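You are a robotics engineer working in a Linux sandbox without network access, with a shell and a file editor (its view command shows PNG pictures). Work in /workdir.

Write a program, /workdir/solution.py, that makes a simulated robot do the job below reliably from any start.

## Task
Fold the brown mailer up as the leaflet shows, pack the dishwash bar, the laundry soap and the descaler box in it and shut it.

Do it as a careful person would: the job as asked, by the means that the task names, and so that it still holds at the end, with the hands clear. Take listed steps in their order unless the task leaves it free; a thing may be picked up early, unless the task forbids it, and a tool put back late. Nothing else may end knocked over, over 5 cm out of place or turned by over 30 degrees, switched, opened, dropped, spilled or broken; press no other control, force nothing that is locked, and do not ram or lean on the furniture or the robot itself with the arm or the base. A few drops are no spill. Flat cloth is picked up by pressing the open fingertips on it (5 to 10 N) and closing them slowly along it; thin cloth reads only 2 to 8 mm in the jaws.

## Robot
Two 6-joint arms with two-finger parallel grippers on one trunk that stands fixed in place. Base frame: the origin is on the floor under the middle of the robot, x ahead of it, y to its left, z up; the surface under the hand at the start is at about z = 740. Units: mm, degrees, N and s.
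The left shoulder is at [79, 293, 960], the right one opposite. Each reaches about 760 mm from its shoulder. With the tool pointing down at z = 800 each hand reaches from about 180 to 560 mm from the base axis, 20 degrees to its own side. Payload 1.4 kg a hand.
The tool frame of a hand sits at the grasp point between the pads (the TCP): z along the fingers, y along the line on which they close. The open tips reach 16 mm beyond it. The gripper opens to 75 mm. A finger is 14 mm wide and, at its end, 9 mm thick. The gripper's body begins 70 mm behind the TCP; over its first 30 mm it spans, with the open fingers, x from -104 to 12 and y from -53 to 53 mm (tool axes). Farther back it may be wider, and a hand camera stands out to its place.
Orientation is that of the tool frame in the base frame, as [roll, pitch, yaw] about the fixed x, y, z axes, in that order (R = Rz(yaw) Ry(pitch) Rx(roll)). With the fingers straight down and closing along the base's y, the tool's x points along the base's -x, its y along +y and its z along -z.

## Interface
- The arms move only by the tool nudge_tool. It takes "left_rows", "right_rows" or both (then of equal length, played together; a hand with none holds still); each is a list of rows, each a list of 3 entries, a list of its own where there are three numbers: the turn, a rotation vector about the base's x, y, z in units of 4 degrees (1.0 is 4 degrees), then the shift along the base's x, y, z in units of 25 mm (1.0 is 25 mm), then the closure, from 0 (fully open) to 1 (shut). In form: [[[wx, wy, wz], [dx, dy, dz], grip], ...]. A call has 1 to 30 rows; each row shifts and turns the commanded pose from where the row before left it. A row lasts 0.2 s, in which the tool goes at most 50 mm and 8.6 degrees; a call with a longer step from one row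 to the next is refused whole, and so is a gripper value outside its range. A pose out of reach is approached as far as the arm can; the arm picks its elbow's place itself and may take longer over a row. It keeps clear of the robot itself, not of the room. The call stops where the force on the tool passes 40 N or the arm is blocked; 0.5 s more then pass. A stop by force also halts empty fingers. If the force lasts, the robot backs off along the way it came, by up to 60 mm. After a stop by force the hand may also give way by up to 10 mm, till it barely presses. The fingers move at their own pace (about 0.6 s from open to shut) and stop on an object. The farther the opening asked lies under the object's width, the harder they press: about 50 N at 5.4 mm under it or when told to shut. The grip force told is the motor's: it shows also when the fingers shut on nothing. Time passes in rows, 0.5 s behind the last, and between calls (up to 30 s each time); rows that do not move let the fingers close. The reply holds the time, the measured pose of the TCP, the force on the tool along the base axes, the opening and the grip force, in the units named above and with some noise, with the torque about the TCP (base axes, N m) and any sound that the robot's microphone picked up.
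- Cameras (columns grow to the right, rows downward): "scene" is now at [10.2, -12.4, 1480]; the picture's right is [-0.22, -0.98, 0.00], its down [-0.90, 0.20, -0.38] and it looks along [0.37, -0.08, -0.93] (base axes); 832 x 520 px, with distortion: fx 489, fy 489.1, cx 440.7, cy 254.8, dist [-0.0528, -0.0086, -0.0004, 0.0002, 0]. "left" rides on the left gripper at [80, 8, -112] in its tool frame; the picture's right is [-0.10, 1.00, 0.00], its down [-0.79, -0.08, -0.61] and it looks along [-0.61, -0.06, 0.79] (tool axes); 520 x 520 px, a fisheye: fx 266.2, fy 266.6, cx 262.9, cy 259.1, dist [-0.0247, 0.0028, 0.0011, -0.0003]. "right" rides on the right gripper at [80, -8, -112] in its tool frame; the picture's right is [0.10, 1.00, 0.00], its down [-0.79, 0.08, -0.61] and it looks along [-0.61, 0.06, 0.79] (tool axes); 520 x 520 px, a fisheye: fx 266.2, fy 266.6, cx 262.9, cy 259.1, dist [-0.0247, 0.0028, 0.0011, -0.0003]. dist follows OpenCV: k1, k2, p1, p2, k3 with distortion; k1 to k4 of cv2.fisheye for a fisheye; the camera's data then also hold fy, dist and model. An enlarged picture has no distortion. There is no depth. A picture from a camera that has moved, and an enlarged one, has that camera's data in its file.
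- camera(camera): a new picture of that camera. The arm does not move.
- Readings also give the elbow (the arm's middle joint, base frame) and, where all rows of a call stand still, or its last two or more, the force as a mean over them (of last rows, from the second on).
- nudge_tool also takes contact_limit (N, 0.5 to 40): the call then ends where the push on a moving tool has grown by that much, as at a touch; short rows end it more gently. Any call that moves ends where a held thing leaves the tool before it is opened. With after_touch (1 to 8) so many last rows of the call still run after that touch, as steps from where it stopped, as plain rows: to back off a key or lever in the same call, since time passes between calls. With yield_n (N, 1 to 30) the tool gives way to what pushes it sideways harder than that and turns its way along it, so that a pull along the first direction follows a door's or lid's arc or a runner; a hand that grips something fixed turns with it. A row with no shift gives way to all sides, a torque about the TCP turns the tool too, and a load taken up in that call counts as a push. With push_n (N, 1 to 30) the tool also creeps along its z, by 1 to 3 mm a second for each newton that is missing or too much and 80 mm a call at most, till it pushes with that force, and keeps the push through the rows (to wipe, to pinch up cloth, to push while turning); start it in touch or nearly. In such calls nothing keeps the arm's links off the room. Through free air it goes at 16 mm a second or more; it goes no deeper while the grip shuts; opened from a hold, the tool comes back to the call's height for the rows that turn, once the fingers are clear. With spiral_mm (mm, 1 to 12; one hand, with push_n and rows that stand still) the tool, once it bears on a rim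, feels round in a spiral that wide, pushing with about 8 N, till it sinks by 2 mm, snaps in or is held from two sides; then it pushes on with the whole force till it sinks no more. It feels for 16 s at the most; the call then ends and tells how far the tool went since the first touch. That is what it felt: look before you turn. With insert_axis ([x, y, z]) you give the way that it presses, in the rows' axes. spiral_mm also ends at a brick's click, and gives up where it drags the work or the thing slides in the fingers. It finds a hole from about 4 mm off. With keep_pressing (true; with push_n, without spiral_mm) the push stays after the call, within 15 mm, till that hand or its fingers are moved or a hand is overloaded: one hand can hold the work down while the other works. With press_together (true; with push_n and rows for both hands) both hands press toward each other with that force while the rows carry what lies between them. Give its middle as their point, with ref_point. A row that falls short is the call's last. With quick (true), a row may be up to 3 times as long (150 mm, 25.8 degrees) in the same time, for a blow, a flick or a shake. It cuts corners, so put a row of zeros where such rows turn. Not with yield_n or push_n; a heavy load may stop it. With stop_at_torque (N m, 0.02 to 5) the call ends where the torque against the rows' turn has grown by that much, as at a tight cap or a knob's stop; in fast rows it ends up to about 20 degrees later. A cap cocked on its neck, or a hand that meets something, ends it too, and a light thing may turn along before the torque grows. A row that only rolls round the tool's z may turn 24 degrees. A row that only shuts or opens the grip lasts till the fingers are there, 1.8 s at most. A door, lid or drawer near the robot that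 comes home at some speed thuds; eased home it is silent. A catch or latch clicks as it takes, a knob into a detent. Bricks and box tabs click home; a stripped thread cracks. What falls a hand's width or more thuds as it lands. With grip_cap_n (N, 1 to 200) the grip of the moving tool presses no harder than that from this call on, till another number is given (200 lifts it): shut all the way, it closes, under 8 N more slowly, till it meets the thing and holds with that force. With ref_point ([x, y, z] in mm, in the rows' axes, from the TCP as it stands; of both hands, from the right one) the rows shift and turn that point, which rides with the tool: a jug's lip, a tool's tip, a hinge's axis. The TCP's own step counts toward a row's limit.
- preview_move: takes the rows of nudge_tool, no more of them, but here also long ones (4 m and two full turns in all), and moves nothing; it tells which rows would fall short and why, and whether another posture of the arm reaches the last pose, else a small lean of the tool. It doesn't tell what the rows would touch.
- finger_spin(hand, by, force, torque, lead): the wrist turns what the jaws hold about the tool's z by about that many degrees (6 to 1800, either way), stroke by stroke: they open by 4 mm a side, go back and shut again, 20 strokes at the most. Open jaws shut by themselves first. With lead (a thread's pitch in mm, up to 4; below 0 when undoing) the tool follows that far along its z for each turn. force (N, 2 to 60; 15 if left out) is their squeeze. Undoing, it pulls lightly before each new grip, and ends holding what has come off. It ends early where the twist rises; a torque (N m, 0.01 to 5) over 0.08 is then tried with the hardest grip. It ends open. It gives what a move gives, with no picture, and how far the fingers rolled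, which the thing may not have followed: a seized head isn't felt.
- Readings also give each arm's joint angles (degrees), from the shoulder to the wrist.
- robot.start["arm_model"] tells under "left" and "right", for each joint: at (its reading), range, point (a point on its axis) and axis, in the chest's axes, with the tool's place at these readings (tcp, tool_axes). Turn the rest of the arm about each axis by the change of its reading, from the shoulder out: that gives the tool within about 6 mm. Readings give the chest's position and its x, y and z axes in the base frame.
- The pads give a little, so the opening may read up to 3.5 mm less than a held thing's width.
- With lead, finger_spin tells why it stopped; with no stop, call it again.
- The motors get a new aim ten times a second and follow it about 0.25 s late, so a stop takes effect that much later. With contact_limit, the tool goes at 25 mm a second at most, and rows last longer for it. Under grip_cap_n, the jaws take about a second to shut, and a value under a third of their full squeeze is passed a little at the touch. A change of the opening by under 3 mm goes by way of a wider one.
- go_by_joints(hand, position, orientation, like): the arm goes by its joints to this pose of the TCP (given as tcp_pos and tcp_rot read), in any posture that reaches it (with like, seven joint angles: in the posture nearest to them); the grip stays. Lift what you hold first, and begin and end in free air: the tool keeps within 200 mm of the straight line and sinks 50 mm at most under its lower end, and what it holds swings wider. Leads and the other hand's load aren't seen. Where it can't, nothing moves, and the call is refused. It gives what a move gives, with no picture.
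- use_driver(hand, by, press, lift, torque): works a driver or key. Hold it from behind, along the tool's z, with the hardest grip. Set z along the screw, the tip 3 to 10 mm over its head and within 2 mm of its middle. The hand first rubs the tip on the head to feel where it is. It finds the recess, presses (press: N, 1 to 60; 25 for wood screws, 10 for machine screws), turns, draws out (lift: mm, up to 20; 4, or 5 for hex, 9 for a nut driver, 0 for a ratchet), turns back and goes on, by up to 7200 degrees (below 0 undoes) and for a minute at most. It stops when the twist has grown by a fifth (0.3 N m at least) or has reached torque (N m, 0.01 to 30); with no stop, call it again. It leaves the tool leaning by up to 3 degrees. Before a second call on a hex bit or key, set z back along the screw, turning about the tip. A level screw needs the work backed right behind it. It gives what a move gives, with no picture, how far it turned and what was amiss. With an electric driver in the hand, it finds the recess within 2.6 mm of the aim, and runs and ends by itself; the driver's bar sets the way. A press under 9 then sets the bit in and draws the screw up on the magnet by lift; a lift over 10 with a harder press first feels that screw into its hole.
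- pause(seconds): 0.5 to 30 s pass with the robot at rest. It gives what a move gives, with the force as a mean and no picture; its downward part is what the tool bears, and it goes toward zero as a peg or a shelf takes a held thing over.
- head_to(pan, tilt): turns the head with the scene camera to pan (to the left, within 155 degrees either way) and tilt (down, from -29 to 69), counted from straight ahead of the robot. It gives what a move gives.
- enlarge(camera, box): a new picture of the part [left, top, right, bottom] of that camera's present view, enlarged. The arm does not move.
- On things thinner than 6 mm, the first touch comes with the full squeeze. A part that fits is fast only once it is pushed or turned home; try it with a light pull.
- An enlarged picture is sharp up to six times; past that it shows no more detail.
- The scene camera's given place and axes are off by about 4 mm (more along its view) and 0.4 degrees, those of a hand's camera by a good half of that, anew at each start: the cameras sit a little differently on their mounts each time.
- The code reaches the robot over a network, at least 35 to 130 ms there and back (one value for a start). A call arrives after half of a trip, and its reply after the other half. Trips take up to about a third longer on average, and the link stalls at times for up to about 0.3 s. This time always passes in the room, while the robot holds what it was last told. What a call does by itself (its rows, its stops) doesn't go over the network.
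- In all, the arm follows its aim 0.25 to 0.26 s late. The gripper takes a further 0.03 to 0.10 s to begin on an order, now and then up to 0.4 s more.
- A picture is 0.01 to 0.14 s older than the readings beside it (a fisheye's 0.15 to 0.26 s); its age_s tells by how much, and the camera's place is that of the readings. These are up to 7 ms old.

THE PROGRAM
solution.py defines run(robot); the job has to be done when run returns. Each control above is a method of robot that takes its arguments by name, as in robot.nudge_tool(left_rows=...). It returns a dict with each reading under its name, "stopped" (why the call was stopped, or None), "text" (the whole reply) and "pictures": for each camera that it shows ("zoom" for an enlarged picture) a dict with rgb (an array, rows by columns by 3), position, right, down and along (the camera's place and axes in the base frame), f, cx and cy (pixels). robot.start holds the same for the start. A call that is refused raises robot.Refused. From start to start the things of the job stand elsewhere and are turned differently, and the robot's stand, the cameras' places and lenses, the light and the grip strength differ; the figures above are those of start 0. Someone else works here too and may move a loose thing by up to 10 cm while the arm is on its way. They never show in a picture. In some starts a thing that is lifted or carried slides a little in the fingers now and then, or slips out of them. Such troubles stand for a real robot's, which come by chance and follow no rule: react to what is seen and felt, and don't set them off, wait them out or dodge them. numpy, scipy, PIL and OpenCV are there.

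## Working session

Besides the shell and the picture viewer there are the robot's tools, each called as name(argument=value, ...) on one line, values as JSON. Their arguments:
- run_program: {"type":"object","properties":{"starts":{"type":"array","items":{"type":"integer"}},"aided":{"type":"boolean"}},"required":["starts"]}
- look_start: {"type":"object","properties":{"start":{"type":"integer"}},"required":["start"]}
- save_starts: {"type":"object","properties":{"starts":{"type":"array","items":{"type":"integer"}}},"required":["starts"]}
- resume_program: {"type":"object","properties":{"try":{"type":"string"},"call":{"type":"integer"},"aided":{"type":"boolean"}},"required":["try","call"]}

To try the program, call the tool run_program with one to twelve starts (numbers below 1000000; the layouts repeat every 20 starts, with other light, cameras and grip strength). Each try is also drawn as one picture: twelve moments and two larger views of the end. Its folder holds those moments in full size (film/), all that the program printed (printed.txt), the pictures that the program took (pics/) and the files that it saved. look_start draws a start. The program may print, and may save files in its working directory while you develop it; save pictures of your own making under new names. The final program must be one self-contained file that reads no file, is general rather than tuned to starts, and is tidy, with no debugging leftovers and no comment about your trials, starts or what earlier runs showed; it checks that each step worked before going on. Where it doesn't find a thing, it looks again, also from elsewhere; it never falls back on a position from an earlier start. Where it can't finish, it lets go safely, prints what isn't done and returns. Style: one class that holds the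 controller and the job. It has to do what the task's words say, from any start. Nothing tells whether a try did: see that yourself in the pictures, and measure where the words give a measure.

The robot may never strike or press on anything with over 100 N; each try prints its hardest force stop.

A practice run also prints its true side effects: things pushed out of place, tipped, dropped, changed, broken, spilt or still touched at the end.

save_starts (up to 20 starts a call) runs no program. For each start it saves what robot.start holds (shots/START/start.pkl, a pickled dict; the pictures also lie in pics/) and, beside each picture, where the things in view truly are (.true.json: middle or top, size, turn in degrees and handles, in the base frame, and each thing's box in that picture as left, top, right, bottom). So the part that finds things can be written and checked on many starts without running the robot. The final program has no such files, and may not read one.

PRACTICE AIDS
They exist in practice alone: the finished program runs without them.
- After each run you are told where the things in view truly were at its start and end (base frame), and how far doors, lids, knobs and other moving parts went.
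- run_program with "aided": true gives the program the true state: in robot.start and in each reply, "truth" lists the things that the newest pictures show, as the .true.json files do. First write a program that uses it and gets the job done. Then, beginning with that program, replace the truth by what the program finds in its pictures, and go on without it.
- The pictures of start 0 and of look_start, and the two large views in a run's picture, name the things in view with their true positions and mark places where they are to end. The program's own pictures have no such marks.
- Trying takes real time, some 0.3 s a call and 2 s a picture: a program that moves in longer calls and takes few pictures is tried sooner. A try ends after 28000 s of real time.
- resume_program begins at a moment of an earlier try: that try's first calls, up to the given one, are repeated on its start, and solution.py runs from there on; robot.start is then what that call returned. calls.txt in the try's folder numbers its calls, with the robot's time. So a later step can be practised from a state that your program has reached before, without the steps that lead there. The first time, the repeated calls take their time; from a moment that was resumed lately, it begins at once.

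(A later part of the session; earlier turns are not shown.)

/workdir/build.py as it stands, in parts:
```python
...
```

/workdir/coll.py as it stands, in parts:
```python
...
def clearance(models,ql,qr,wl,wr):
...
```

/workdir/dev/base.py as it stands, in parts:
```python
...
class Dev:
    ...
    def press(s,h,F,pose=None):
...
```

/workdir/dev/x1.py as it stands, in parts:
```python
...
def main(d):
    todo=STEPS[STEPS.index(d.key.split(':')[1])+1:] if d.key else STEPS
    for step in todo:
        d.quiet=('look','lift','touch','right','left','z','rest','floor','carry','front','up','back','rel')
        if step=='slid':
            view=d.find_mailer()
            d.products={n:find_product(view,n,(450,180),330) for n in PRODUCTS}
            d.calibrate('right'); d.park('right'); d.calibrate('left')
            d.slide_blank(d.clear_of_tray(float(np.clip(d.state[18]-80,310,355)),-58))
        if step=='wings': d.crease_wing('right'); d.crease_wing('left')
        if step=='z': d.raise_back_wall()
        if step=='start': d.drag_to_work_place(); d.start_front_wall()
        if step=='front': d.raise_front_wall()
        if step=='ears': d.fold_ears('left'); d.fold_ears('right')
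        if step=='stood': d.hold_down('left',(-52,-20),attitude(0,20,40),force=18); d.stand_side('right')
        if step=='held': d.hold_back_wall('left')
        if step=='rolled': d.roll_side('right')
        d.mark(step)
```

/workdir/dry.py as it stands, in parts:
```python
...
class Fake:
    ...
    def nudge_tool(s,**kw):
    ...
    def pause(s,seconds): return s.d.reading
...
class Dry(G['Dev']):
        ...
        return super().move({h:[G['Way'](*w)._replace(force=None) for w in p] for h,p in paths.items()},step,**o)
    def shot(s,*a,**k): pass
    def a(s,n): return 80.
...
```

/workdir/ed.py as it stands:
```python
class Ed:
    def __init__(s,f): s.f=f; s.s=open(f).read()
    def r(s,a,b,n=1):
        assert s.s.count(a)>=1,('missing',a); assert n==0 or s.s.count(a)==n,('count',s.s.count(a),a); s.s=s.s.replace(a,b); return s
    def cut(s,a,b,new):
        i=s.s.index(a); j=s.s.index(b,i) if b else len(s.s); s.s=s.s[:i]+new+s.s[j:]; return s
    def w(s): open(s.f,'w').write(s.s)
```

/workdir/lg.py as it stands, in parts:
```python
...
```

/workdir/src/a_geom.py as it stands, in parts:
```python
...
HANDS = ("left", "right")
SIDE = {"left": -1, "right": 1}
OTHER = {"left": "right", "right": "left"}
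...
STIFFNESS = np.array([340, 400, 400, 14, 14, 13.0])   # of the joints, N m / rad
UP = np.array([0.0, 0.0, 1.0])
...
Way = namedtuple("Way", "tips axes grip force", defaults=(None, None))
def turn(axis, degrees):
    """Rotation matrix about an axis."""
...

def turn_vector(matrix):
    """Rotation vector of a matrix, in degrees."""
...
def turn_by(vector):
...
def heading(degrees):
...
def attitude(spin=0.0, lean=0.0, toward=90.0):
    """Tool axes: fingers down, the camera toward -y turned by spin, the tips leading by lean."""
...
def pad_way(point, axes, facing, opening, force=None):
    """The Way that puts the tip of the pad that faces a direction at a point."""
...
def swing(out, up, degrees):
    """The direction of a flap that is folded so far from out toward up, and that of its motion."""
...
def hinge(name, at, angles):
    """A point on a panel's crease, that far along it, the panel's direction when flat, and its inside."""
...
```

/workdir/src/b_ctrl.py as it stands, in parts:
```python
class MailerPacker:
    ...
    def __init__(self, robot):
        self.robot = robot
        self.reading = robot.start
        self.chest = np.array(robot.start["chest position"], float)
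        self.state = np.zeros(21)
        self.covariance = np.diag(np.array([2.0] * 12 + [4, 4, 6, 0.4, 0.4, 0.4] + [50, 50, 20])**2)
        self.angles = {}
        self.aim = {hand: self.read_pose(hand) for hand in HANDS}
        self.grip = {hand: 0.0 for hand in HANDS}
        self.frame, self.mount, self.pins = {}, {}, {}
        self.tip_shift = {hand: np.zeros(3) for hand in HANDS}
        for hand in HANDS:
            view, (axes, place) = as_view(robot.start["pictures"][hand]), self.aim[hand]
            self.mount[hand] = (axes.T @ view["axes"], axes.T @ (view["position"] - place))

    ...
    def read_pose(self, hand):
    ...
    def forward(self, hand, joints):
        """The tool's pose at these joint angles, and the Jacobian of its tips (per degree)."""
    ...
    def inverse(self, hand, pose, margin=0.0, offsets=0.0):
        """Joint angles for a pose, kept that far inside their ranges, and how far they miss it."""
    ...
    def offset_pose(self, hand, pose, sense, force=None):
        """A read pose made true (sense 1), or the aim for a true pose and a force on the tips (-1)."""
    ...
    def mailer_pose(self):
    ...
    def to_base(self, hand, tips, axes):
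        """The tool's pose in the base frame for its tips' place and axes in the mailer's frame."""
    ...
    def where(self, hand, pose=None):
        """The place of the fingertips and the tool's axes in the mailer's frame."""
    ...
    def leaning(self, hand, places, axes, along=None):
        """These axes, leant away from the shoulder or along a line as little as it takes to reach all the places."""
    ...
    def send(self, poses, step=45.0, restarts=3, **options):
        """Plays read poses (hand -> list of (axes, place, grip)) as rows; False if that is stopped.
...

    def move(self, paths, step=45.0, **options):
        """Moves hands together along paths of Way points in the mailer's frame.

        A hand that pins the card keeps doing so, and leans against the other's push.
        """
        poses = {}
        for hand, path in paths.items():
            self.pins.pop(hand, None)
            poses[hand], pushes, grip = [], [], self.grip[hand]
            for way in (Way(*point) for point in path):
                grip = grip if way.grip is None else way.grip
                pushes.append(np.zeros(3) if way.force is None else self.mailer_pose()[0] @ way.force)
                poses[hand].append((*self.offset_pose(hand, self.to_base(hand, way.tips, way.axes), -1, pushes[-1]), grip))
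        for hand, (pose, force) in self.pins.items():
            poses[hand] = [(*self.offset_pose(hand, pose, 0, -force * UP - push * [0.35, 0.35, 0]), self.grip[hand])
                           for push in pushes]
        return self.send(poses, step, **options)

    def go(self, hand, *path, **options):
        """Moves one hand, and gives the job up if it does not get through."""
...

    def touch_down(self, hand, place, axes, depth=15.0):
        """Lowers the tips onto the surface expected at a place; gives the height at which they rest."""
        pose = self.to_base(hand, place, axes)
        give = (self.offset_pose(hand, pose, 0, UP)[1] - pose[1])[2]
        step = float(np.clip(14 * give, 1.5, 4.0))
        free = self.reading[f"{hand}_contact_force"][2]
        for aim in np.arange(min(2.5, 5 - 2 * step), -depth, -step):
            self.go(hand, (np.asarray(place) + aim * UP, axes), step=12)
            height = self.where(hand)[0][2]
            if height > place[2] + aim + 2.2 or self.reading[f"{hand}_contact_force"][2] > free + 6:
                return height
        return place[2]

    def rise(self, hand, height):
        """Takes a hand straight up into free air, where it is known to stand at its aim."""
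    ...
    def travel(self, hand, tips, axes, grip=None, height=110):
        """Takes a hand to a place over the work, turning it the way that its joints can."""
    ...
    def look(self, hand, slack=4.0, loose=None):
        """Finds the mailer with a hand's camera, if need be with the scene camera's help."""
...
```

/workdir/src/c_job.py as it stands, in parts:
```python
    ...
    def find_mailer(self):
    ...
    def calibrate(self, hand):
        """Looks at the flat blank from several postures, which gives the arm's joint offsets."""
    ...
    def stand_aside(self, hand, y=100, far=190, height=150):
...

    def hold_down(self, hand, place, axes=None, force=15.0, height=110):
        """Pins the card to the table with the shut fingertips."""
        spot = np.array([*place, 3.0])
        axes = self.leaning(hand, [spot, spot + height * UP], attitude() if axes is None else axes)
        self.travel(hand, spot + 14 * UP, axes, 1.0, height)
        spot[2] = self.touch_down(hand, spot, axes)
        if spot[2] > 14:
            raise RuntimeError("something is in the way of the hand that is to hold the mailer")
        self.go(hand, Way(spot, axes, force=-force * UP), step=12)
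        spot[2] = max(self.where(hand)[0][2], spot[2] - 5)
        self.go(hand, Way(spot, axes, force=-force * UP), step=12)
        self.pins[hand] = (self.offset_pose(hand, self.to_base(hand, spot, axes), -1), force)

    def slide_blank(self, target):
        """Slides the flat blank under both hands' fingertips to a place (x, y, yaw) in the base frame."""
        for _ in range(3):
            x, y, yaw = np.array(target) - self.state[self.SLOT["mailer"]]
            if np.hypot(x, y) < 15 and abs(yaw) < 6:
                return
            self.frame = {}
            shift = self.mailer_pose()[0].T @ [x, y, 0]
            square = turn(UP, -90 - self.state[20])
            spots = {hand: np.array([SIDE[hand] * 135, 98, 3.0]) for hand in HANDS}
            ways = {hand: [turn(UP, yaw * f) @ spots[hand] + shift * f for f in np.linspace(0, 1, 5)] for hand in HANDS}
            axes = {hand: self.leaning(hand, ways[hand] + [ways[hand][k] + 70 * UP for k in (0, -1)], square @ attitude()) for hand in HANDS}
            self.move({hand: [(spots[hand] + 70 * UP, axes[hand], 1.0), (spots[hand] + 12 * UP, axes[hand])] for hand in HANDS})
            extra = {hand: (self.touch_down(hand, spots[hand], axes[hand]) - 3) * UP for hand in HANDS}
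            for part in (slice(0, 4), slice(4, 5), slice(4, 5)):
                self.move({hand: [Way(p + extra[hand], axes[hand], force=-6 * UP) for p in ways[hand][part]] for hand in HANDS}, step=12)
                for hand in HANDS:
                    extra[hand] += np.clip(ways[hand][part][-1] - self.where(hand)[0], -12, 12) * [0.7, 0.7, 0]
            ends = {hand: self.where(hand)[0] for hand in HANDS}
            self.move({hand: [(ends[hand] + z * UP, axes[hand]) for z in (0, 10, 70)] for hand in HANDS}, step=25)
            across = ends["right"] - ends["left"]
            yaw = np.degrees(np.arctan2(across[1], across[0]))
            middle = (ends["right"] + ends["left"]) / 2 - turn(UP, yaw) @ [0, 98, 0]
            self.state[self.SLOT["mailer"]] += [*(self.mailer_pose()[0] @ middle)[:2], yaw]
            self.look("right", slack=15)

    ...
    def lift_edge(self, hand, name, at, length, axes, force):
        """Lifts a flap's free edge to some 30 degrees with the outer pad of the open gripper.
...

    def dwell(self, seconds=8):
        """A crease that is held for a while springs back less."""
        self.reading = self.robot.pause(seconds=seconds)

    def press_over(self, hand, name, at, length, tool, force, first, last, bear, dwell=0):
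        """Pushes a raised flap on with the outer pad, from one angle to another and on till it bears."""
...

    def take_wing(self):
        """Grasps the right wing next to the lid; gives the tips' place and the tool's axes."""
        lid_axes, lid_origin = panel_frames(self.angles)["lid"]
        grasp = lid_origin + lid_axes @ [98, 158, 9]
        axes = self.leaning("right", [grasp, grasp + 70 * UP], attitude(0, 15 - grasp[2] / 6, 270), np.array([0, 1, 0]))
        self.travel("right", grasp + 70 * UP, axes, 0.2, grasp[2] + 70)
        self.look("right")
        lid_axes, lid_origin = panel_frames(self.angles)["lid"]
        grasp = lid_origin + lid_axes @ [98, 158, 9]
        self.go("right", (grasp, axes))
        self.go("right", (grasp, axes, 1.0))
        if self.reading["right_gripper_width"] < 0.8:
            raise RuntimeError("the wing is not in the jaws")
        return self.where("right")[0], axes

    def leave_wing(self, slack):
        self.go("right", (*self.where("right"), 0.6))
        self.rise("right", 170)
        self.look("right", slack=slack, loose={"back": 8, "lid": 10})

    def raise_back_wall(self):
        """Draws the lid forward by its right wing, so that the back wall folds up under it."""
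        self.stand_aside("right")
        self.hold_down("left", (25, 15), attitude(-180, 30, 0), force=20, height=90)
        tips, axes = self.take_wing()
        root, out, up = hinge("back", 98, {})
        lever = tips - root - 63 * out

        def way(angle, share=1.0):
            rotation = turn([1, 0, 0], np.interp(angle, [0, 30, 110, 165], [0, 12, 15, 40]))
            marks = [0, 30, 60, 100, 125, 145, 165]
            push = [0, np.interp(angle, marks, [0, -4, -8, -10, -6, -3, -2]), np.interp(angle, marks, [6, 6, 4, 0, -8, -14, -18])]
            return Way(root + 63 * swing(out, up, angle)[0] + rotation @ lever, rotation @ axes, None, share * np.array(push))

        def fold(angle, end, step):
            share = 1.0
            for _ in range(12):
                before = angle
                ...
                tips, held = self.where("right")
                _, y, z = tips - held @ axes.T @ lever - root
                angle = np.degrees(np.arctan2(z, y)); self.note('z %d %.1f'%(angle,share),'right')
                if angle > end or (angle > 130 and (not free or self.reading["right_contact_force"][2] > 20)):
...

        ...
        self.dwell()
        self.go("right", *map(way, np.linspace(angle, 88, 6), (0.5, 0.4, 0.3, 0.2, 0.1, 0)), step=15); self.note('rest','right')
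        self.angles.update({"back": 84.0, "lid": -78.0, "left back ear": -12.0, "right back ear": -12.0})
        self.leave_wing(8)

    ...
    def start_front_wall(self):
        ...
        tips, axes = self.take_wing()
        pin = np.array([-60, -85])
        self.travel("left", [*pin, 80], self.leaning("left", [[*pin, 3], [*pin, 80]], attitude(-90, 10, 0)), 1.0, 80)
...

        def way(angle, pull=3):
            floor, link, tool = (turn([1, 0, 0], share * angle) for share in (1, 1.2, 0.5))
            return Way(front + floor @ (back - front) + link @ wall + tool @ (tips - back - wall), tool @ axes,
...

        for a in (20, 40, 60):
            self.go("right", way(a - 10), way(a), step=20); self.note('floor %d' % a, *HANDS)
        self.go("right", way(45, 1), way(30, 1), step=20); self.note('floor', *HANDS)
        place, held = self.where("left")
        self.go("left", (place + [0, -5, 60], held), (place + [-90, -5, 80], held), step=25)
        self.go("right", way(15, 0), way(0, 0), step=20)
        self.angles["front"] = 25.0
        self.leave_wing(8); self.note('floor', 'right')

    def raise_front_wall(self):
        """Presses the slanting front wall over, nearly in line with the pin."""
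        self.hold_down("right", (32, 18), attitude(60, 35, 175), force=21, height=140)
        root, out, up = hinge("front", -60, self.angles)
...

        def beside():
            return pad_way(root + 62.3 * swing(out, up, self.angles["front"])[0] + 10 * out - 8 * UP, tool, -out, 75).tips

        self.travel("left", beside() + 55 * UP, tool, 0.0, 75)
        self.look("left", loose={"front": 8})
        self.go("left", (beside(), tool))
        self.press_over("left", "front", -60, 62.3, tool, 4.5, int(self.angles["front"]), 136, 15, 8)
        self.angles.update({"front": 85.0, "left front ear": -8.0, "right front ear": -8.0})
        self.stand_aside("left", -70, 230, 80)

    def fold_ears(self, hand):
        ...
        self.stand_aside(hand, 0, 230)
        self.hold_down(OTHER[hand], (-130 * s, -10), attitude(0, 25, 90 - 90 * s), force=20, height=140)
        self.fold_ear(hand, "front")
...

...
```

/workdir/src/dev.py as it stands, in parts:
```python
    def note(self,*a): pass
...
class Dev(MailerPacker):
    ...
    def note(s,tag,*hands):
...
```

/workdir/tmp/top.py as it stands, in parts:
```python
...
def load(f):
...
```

```bash
cd /workdir && python3 lg.py 061_start14 left 137 142 | sed "s/'[lr][lb][we]': [-0-9.]*,*//g" | cut -c1-200; ls runs/061_start14/film; python3 - <<'E'
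import pickle
L=pickle.load(open('runs/061_start14/log.pkl','rb'))
for i,k,r in L:
    if i==140: print(r['text'][:900])
E
grep -n "^140\|^139" runs/061_start14/calls.txt | cut -c1-1500
```

```text
137 201.0 aim [-60.  -95.5  74.8] tip [-60.7 -96.3  74.8] F [-0.5 -1.2 -0.7] w 74.6 [360.0, -149.0] -100.0 {'bw': 64.9, 'fw': 24.9, 'lfe': 0.9,  'low': 0.6, 'l': -69.5, } 
139 202.3 aim [-60.  -95.   20.8] tip [-59.6 -95.   21.9] F [ 0.4 -1.   2.3] w 74.6 [360.0, -149.0] -100.0 {'fw': 24.9, 'lfe': 0.9, 'bw': 64.9,  'low': 0.6, 'lwt': 0.4, 'l': -69.5, } 
140 204.4 aim [-62.2 -69.6  47.6] tip [-62.2 -69.6  47.6] F [-0.9 -1.4 -0.5] w 42.5 [373.0, -149.0] -106.0 {'fw': 25.3, 'bw': 63.8, 'lfe': 0.8,  'lwt': 0.3, 'l': -69.3} stopped in row 7 (right hand):
141 206.4 aim [-65.8  -6.2  39.1] tip [-62.9  -2.6  39.6] F [-1.1 -0.6  0.9] w 31.5 [373.0, -150.0] -106.0 {'bw': 63.8, 'fw': 25.3, 'lfe': 0.8,  'lwt': 0.3, } 
142 207.8 aim [-69.   -5.6  33. ] tip [-66.2  -1.6  33.2] F [ 0.3 -1.6  0.8] w 29.7 [373.0, -150.0] -106.0 {'bw': 63.8, 'lfe': 0.8, 'fw': 25.3,  'lwt': 0.3, } 
00_0s.png
01_17s.png
02_36s.png
03_52s.png
04_70s.png
05_88s.png
06_107s.png
07_127s.png
08_154s.png
09_183s.png
10_222s.png
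11_240s.png
t: 204.4
left_tcp_pos: [298.4, -69.6, 805.4]
left_tcp_rot: [178.3, 26.9, 79.6]
left_contact_force: [-1.1, 1.2, -0.5]
left_moment: [-0.03, 0.06, -0.01]
left_gripper_width: 42.5
left_finger_force: 0.2
left_joint angles: [54.2, 34.9, 0.0, 100.9, 23.6, 72.2, -42.4]
left_elbow: [157.3, 160.4, 1176.7]
right_tcp_pos: [368.5, -193.5, 761.9]
right_tcp_rot: [165.4, 33.1, -132.5]
right_contact_force: [1.7, 0.0, 2.7]
right_moment: [0.02, -0.05, -0.05]
right_gripper_width: 0.0
right_finger_force: 0.1
right_joint angles: [7.6, 26.7, 0.0, 131.2, 5.4, 57.9, -39.4]
right_elbow: [197.3, -281.9, 1196.3]
left joints allow a turn about the tool's z of: [70.0, -170.0]
right joints allow a turn about the tool's z of: [170.0, -80.0]
chest position: [-0.1, 0.1, 959.9]
chest axes: [[1.0, 0.0, 0.0001], [0.0, 1.0, 0.0], [-0.0001, 0.0, 1.0]]
head pan, tilt: [-7.9, 59.9]
stops so far: 2, the hardest at 47 N
stopped i
139:139 202.3 s nudge_tool
140:140 204.4 s nudge_tool
```

View /workdir/runs/061_start14/f138.jpg

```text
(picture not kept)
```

```bash
cd /workdir && cat > dev/x2.py <<'E'
def main(d):
    d.quiet=('look',)
    h='right'
    def tail(): print('   ',' | '.join(l for l in d.reading['text'].split('\n') if not re.match(r'(t:|left|right_|right j|chest|head|stops so)',l))[:400])
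    spot=np.array([32,18,3.]); axes=attitude(60,35,175)
    d.travel(h,spot+14*UP,axes,1.0,140); d.note('free',h)
    d.go(h,(spot+3*UP,axes),step=12); d.note('near',h)
    z=[[[0,0,0],[0,0,0],1.0]]
    d.reading=d.robot.nudge_tool(right_rows=z*5,push_n=4,insert_axis=[0,0,-1]); d.note('push4',h); tail()
    d.reading=d.robot.nudge_tool(right_rows=z*3); d.note('null',h); tail()
    d.reading=d.robot.nudge_tool(right_rows=z*10,push_n=18,insert_axis=[0,0,-1],keep_pressing=True); d.note('push18',h); tail()
    d.reading=d.robot.pause(seconds=3); d.note('pause',h)
    d.travel('left',[-150,-70,120],attitude(-90,26,0),0.,120); d.note('other',h); tail()
    d.reading=d.robot.nudge_tool(right_rows=z*3); d.note('null',h); tail()
    d.reading=d.robot.nudge_tool(right_rows=[[[0,0,0],[0,0,.8],1.0]]*2); d.note('up40',h); tail()
E
python3 build.py x2 061_start14:start
```

```text
resume 061_start14 132
```

resume_program(try="061_start14", call=132, aided=true)

```text
start 14: the program ran to its end; ended at 193 s after 1 calls; force stops 3, the hardest at 47 N; side effects: parcel is still touched; picture: runs/062_start14/film.png
truly, at the start (base frame, mm): brown mailer middle [324.0, -141.0, 741.0], turned -85.0 degrees; dishwash bar middle [511.0, 231.0, 752.0], turned 101.0 degrees; brown mailer inside top [328.0, -141.0, 743.0], turned -85.0 degrees; laundry soap middle [428.0, 210.0, 752.0], turned 104.0 degrees; descaler box middle [346.0, 190.0, 752.0], turned 107.0 degrees; brown mailer left outer wall middle [312.0, -2.0, 741.0], turned to 0.0 degrees (shut 90.0, open 0.0); brown mailer back wall middle [422.0, -132.0, 741.0], turned to -0.0 degrees (shut 90.0, open 0.0); brown mailer front wall middle [227.0, -150.0, 741.0], turned to 0.0 degrees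 (shut 90.0, open 0.0); brown mailer left wall top middle [309.0, 33.0, 741.0], turned to 0.0 degrees (shut 90.0, open 0.0); brown mailer left back ear middle [409.0, 2.0, 741.0], turned to 0.0 degrees (shut 90.0, open 0.0); brown mailer left front ear middle [216.0, -15.0, 741.0], turned to -0.0 degrees (shut 90.0, open 0.0); bath cleaner card middle [246.0, 574.0, 778.0], turned -90.0 degrees; shelf divider middle [310.0, 397.0, 775.0], turned 0.0 degrees; brown mailer left inner wall middle [306.0, 67.0, 741.0], turned to 0.0 degrees (shut 90.0, open 0.0); shelf divider middle [360.0, 397.0, 775.0], turned 0.0 degrees; brown mailer right outer wall middle [336.0, -280.0, 741.0], turned to 0.0 degrees (shut 90.0, open 0.0)
truly, at the end (base frame, mm): brown mailer middle [298.0, -131.0, 741.0], turned -65.0 degrees; brown mailer inside top [301.0, -130.0, 743.0], turned -65.0 degrees; laundry soap middle [428.0, 210.0, 752.0], turned 104.0 degrees; descaler box middle [346.0, 190.0, 752.0], turned 107.0 degrees; brown mailer right outer wall middle [357.0, -258.0, 742.0], turned to 0.1 degrees (shut 90.0, open 0.0); brown mailer right wall top middle [371.0, -290.0, 742.0], turned to -0.0 degrees (shut 90.0, open 0.0); brown mailer left back ear middle [311.0, 24.0, 770.0], turned to 0.2 degrees (shut 90.0, open 0.0); brown mailer right back ear middle [425.0, -221.0, 770.0], turned to 0.2 degrees (shut 90.0, open 0.0); brown mailer right inner wall middle [386.0, -321.0, 742.0], turned to -0.0 degrees (shut 90.0, open 0.0); brown mailer right front ear middle [267.0, -294.0, 742.0], turned to 0.1 degrees (shut 90.0, open 0.0); brown mailer left lid wing middle [401.0, 23.0, 818.0], turned to 92.4 degrees (shut 90.0, open 0.0); brown mailer left outer wall middle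 [238.0, -4.0, 742.0], turned to 0.0 degrees (shut 90.0, open 0.0); brown mailer left wall top middle [224.0, 27.0, 742.0], turned to -0.0 degrees (shut 90.0, open 0.0); brown mailer back wall middle [369.0, -98.0, 771.0], turned to 67.7 degrees (shut 90.0, open 0.0); brown mailer left inner wall middle [209.0, 58.0, 742.0], turned to -0.0 degrees (shut 90.0, open 0.0); brown mailer front wall middle [209.0, -172.0, 742.0], turned to 0.2 degrees (shut 90.0, open 0.0)
truly, parts that move: brown mailer left outer wall turns from 90 (shut) to 0 (open) degrees: 0 at the start, 0 to 0.2 on the way, 0 at the end; brown mailer back wall turns from 90 (shut) to 0 (open) degrees: -0 at the start, -0.1 to 140.6 on the way, 67.7 at the end; brown mailer front wall turns from 90 (shut) to 0 (open) degrees: 0 at the start, 0 to 0.3 on the way, 0.2 at the end; brown mailer left wall top turns from 90 (shut) to 0 (open) degrees: 0 at the start, 0 to 0 on the way, -0 at the end; brown mailer left back ear turns from 90 (shut) to 0 (open) degrees: 0 at the start, -10.1 to 0.4 on the way, 0.2 at the end; brown mailer left front ear turns from 90 (shut) to 0 (open) degrees: -0 at the start, -0 to 0.2 on the way, 0.2 at the end; brown mailer left inner wall turns from 90 (shut) to 0 (open) degrees: 0 at the start, 0 to 0 on the way, -0 at the end; brown mailer right outer wall turns from 90 (shut) to 0 (open) degrees: 0 at the start, 0 to 0.2 on the way, 0.1 at the end
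   STOP 133 stopped in row 13 (right hand): the force on the tool passed its limit at 40 N (the readings are from after the stop); the commanded pose is now the measured one
GAVE UP the right hand was stopped on its way
133 end l:-155,-91,84 lag0,0,0 F0,-1,-1 w0.1 r:66,2,8 lag0,0,0 F0,0,0 w0.1 lbe=0 llw=92 low=0 rbe=0 bw=68 rlw=88 M=(298,-131,-65,0)
```

```bash
cd /workdir && python3 - <<'E'
from ed import Ed
e=Ed('dev/x2.py')
e.r("    h='right'\n","    h='right'; d.find_mailer(); d.calibrate('right')\n").r("[32,18,3.]","[32,50,3.]").r("[-150,-70,120],attitude(-90,26,0)","[-190,40,120],attitude(0,10,0)")
e.w()
E
python3 build.py x2
```

```text
(no output)
```

run_program(starts=[14], aided=true)

```text
start 14: the program ran to its end; ended at 37 s after 21 calls; force stops 0; side effects: none; picture: runs/063_start14/film.png
truly, at the start (base frame, mm): brown mailer middle [324.0, -141.0, 741.0], turned -85.0 degrees; dishwash bar middle [511.0, 231.0, 752.0], turned 101.0 degrees; brown mailer inside top [328.0, -141.0, 743.0], turned -85.0 degrees; laundry soap middle [428.0, 210.0, 752.0], turned 104.0 degrees; descaler box middle [346.0, 190.0, 752.0], turned 107.0 degrees; brown mailer left outer wall middle [312.0, -2.0, 741.0], turned to 0.0 degrees (shut 90.0, open 0.0); brown mailer back wall middle [422.0, -132.0, 741.0], turned to -0.0 degrees (shut 90.0, open 0.0); brown mailer front wall middle [227.0, -150.0, 741.0], turned to 0.0 degrees (shut 90.0, open 0.0); brown mailer left wall top middle [309.0, 33.0, 741.0], turned to 0.0 degrees (shut 90.0, open 0.0); brown mailer left back ear middle [409.0, 2.0, 741.0], turned to 0.0 degrees (shut 90.0, open 0.0); brown mailer left front ear middle [216.0, -15.0, 741.0], turned to -0.0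 degrees (shut 90.0, open 0.0); bath cleaner card middle [246.0, 574.0, 778.0], turned -90.0 degrees; shelf divider middle [310.0, 397.0, 775.0], turned 0.0 degrees; brown mailer left inner wall middle [306.0, 67.0, 741.0], turned to 0.0 degrees (shut 90.0, open 0.0); shelf divider middle [360.0, 397.0, 775.0], turned 0.0 degrees; brown mailer right outer wall middle [336.0, -280.0, 741.0], turned to 0.0 degrees (shut 90.0, open 0.0)
truly, at the end (base frame, mm): brown mailer middle [324.0, -141.0, 742.0], turned -85.0 degrees; dishwash bar middle [511.0, 231.0, 752.0], turned 101.0 degrees; brown mailer inside top [328.0, -140.0, 743.0], turned -85.0 degrees; laundry soap middle [428.0, 210.0, 752.0], turned 104.0 degrees; descaler box middle [346.0, 190.0, 752.0], turned 107.0 degrees; brown mailer back wall middle [422.0, -132.0, 742.0], turned to 0.0 degrees (shut 90.0, open 0.0); brown mailer right back ear middle [432.0, -267.0, 742.0], turned to 0.0 degrees (shut 90.0, open 0.0); brown mailer right outer wall middle [336.0, -280.0, 742.0], turned to 0.0 degrees (shut 90.0, open 0.0); brown mailer left wall top middle [309.0, 33.0, 742.0], turned to -0.0 degrees (shut 90.0, open 0.0); brown mailer left inner wall middle [306.0, 68.0, 742.0], turned to -0.0 degrees (shut 90.0, open 0.0); brown mailer left outer wall middle [312.0, -1.0, 742.0], turned to 0.0 degrees (shut 90.0, open 0.0); brown mailer right wall top middle [339.0, -315.0, 742.0], turned to -0.0 degrees (shut 90.0, open 0.0); brown mailer left back ear middle [409.0, 2.0, 742.0], turned to 0.0 degrees (shut 90.0, open 0.0); brown mailer front wall middle [227.0, -149.0, 742.0], turned to -0.0 degrees (shut 90.0, open 0.0); brown mailer lid middle [518.0, -124.0, 742.0], turned to -0.0 degrees (shut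 90.0, open 0.0); brown mailer right lid wing middle [530.0, -244.0, 742.0], turned to 0.0 degrees (shut 90.0, open 0.0)
truly, parts that move: brown mailer left outer wall turns from 90 (shut) to 0 (open) degrees: 0 at the start, 0 to 0 on the way, 0 at the end; brown mailer back wall turns from 90 (shut) to 0 (open) degrees: -0 at the start, -0 to -0 on the way, 0 at the end; brown mailer front wall turns from 90 (shut) to 0 (open) degrees: 0 at the start, 0 to 0 on the way, -0 at the end; brown mailer left wall top turns from 90 (shut) to 0 (open) degrees: 0 at the start, 0 to 0 on the way, -0 at the end; brown mailer left back ear turns from 90 (shut) to 0 (open) degrees: 0 at the start, 0 to 0 on the way, 0 at the end; brown mailer left front ear turns from 90 (shut) to 0 (open) degrees: -0 at the start, -0 to -0 on the way, -0 at the end; brown mailer left inner wall turns from 90 (shut) to 0 (open) degrees: 0 at the start, 0 to 0 on the way, -0 at the end; brown mailer right outer wall turns from 90 (shut) to 0 (open) degrees: 0 at the start, 0 to 0 on the way, 0 at the end
13 free r:32,51,17 lag0,1,0 F0,0,1 w0.0 M=(324,-141,-85,0)
14 near r:32,49,7 lag0,-1,1 F2,-3,7 w0.0 
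15 push4 r:31,49,7 lag-1,-1,1 F0,-2,6 w0.0 
    
16 null r:31,49,7 lag-1,-1,1 F1,-1,6 w0.0 
    
17 push18 r:30,48,5 lag-2,-2,-1 F7,0,18 w0.0 
    
18 pause r:30,48,5 lag-2,-2,-1 F6,0,18 w0.0 
19 other r:30,48,5 lag-2,-2,-1 F5,-1,18 w0.0 
    
20 null r:30,48,5 lag-2,-2,-1 F5,-1,18 w0.0 
    
21 up40 r:31,49,37 lag-1,-1,31 F1,1,-1 w0.0
```

```bash
cd /workdir && python3 - <<'E'
import pickle,coll,numpy as np
M=pickle.load(open('shots/14/start.pkl','rb'))['arm_model']
for run,ids in (('061_start14',(139,140,141)),('054_start17',range(110,140))):
  for i,k,r in pickle.load(open(f'runs/{run}/log.pkl','rb')):
    if i in ids and 'left_joint angles' in r and (run[:3]=='061' or r['stopped']):
        q=[np.array(r[h+'_joint angles'])[coll.J] for h in('left','right')]
        print(run,i,coll.clearance(M,*q,r['left_gripper_width'],r['right_gripper_width']),q[1],(r['stopped'] or '')[:40])
print(M['right']['range'])
E
```

```text
061_start14 139 (55, 'slant', 'body') [  7.7  26.8 131.5   5.6  58.8 -39.7] 
061_start14 140 (58, 'slant', 'body') [  7.6  26.7 131.2   5.4  57.9 -39.4] stopped in row 7 (right hand): the force
061_start14 141 (31, 'slant', 'body') [  7.8  27.  131.7   5.8  58.7 -40. ] 
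054_start17 128 (54, 'j5', 'fore') [ 21.4  45.2  95.3  48.9  65.  -70.7] stopped in row 2 (right hand): the force
[[-148.0, 173.0], [-88.0, 118.0], [0.0, 0.0], [2.0, 175.0], [-88.0, 88.0], [2.0, 178.0], [-118.0, 118.0]]
```

```bash
cd /workdir && cat > tmp/edit1.py <<'E'
import sys; sys.path.insert(0,'/workdir')
from ed import Ed
e=Ed('src/b_ctrl.py')
e.r("        self.frame, self.mount, self.pins = {}, {}, {}","        self.frame, self.mount = {}, {}")
e.cut("    def move(self, paths","    def go(",'''    def move(self, paths, step=45.0, **options):
        """Moves hands together along paths of Way points in the mailer's frame."""
        poses = {}
        for hand, path in paths.items():
            poses[hand], grip = [], self.grip[hand]
            for way in (Way(*point) for point in path):
                grip = grip if way.grip is None else way.grip
                push = None if way.force is None else self.mailer_pose()[0] @ way.force
                poses[hand].append((*self.offset_pose(hand, self.to_base(hand, way.tips, way.axes), -1, push), grip))
        return self.send(poses, step, **options)

''')
e.r('''    def touch_down(''','''    def press(self, hand, force, seconds=1.0, direction=-UP):
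        """Has the robot push with this force for a while, and works out how far its aim has crept."""
        axis = self.mailer_pose()[0] @ direction / np.linalg.norm(direction)
        rows = [[[0, 0, 0], [0, 0, 0], self.grip[hand]]] * round(5 * seconds)
        self.reading = self.robot.nudge_tool(**{f"{hand}_rows": rows}, push_n=force, insert_axis=axis.tolist())
        if self.reading["stopped"]:
            self.aim = {hand: self.read_pose(hand) for hand in HANDS}
            raise RuntimeError(f"the {hand} hand was stopped while it pressed")
        joints = self.inverse(hand, self.read_pose(hand))[0]
        along = np.linalg.solve(self.forward(hand, joints)[1], np.r_[axis, 0, 0, 0])
        stiffness = along * STIFFNESS * np.radians(1)**2 * 1000
        creep = (force - stiffness @ (self.inverse(hand, self.aim[hand])[0] - joints)) / (stiffness @ along)
        self.aim[hand] = (self.aim[hand][0], self.aim[hand][1] + creep * axis); self.note('press %.1f'%creep, hand)

    def touch_down(''')
e.w()
e=Ed('src/c_job.py')
e.cut("    def hold_down(","    def slide_blank",'''    def hold_down(self, hand, place, axes, force=16.0, height=110, against=(0, 0)):
        """Pins the card to the table with the shut fingertips, leaning against a push that is to come."""
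        spot = np.array([*place, 3.0])
        axes = self.leaning(hand, [spot, spot + height * UP], axes)
        self.travel(hand, spot + 14 * UP, axes, 1.0, height)
        spot[2] = self.touch_down(hand, spot, axes)
        if spot[2] > 14:
            raise RuntimeError("something is in the way of the hand that is to hold the mailer")
        self.go(hand, Way(spot, axes, force=0.9 * force * (0.2 * np.array([*against, 0]) - UP)), step=12)
        self.press(hand, force)

''')
e.cut("    def dwell(","    def take_wing",'''    def press_over(self, hand, name, at, length, tool, force, first, last, hold):
        """Pushes a raised flap on with the outer pad, which at first reaches hold mm below its edge."""
        root, out, up = hinge(name, at, self.angles)
        end = root - length * out
        leant = self.leaning(hand, [end, end + 70 * UP], turn(np.cross(UP, out), 20) @ tool)

        def way(angle):
            direction, onward = swing(out, up, angle)
            point = root + direction * length - np.interp(angle, [first, 75], [hold, 11]) * (UP if angle < 90 else direction)
            point[2] += np.interp(angle, [100, 178], [0, 3])
            share = np.interp(angle, [45, 80], [0, 1])
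            axes = turn_by(turn_vector(leant @ tool.T) * np.interp(angle, [45, 120], [0, 1])) @ tool
            opening = np.interp(angle, [35, 75, 135, 165], [75, 42, 34, 22])
            return pad_way(point, axes, -out, opening, force * (share * onward - (1 - share) * 2 * out))

        self.go(hand, *map(way, np.linspace(first, last, 2 + (last - first) // 13)), step=20); self.note(name, *HANDS)

    def let_flap_go(self, hand, name, at):
        root, out, _ = hinge(name, at, self.angles)
        tips, axes = self.where(hand)
        clear = root + 30 * out + 85 * UP
        self.go(hand, (tips + 5 * out + 20 * UP, axes), (clear, self.leaning(hand, [clear], axes)), step=25)
        self.rise(hand, 85)

    def crease_wing(self, hand):
        """Presses a wing over flat, from where it springs back to about square."""
        s, name = SIDE[hand], f"{hand} wing"
        self.stand_aside(hand)
        self.hold_down(OTHER[hand], (-52 * s, 180), attitude(0, 10, 90 - 90 * s), against=(s, 0))
        self.press_over(hand, name, 205, 53, self.lift_edge(hand, name, 205, 53, attitude(), 3), 3, 58, 170, 8)
        self.press(hand, 6)
        self.let_flap_go(hand, name, 205)
        self.angles[name] = 90.0

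''')
e.r('''attitude(-180, 30, 0), force=20, height=90)''','''attitude(-180, 30, 0), force=20, height=90, against=(0, 1))''')
e.cut('''        def way(angle, share=1.0):
            rotation = turn([1, 0, 0], np.interp''','''        self.angles.update({"back": 84.0''','''        def way(angle, y=0.0, z=0.0):
            rotation = turn([1, 0, 0], np.interp(angle, [0, 30, 110, 150], [0, 12, 15, 34]))
            return Way(root + 63 * swing(out, up, angle)[0] + rotation @ lever, rotation @ axes, None, np.array([0, y, z]))

        def crease():
            tips, held = self.where("right")
            return tips - held @ axes.T @ lever - root

        angle, share, tries = 0, 1.0, 0
        while angle < 108:
            aim = min(angle + 17, 122)
            pull = [np.interp(aim, [0, 30, 60, 100, 125], part) for part in ([0, -4, -8, -10, -6], [6, 6, 4, 0, -8])]
            self.go("right", way(aim, *share * np.array(pull)), step=15)
            before, angle = angle, np.degrees(np.arctan2(crease()[2], crease()[1])); self.note('z %d %.1f'%(angle,share),'right')
            share = min(share + 0.15, 1.6) if angle < before + 8 else max(share - 0.1, 1.0)
            tries += 1
            if tries > 14:
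                raise RuntimeError("the back wall does not fold")
        self.go("right", way(angle, -3, -13), step=15); self.note('z','right')
        self.go("left", ([-10, -10, 60], attitude(-180, 30, 0)), ([-100, -20, 150], attitude(-150, 30, 0))); self.note('z','right')
        self.go("right", way(124, -4, -12), way(133, -3, -11), step=15); self.note('z','right')
        self.press("right", 21, 6, np.array([0, -0.3, -1]))
        _, y, z = crease()
        angle = 180 - np.degrees(np.arcsin(np.clip(z / 63, 0.3, 1)))
        root[1] += y - 63 * heading(angle)[0]
        self.go("right", *map(way, np.linspace(angle, 86, 6), (-2, -2, -2, -1, 0, 0), (-6, -3, -1, 0, 0, 0)), step=15); self.note('rest %d'%angle,'right')
''')
e.r('''{"back": 84.0, "lid": -78.0, "left back ear": -12.0, "right back ear": -12.0}''','''{"back": 78.0, "lid": -78.0, "left back ear": -12.0, "right back ear": -12.0}''')
e.r('''        self.look("right", slack=slack, loose={"back": 8, "lid": 10})''','''        self.look("right", slack=slack, loose={"back": 8, "lid": 10, "left back ear": 8, "right back ear": 8})''')
e.r("pin = np.array([-60, -85])","pin = np.array([-60, -90])").r("for share in (1, 1.2, 0.5))","for share in (1, 0.85, 0.45))")
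e.cut("        for a in (20, 40, 60):","        place, held = self.where(\"left\")",'''        self.go("right", *map(way, np.linspace(11, 66, 6)), step=20); self.note('floor', *HANDS)
        self.reading = self.robot.pause(seconds=5)
        self.go("right", way(52, 1), way(40, 1), step=20); self.note('floor', *HANDS)
''')
e.r("way(15, 0), way(0, 0), step=20)\n        self.angles[\"front\"] = 25.0","way(20, 0), way(0, 0), step=20)\n        self.angles[\"front\"] = 35.0")
e.r("attitude(60, 35, 175), force=21, height=140)","attitude(60, 35, 175), force=20, height=140, against=(0, -1))")
e.r("+ 10 * out - 8 * UP, tool, -out, 75).tips","+ 10 * out - 18 * UP, tool, -out, 75).tips").r("beside() + 55 * UP","beside() + 60 * UP")
e.r('''int(self.angles["front"]), 136, 15, 8)
''','''int(self.angles["front"]), 138, 18)
        self.press("left", 17, 6, np.array([0, 0.4, -1]))
        self.let_flap_go("left", "front", -60)
''')
e.r('''attitude(0, 25, 90 - 90 * s), force=20, height=140)''','''attitude(0, 25, 90 - 90 * s), force=20, height=140)''')
e.w()
e=Ed('dry.py')
e.r("    def shot(s","    def press(s,*a,**k): pass\n    def shot(s")
e.w()
e=Ed('dev/x1.py')
e.r("d.quiet=('look','lift','touch','right','left','z','rest','floor','carry','front','up','back','rel')","d.quiet=('look','lift','touch','right','left','carry','up','back','rel')+(('press',) if step in('wings','ears','stood','start') else ())")
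e.r("force=18); d.stand_side","force=18,against=(1,0)); d.stand_side")
e.w()
e=Ed('src/c_job.py'); e.r("; self.note('z %d %.1f'%(angle,share),'right')",""); e.w()
E
python3 tmp/edit1.py && grep -n "pins" src/*.py; python3 build.py x1 061_start14:wings && python3 dry.py 24 && python3 build.py x1
```

```text
src/c_job.py:285:        spins = [0, -25 * s, -62 * s] if end == "back" else [-55 * s, 0, 20 * s]
src/c_job.py:294:            axes = leant @ attitude(np.interp(angle, [0, 90, 152], spins))
resume 061_start14 77
dry 061_start14:wings
  mark z 138.2
  mark start 168.6
  mark front 182.8
  mark ears 240.6
  mark stood 265.8
  mark held 271.8
  mark rolled 287.6
```

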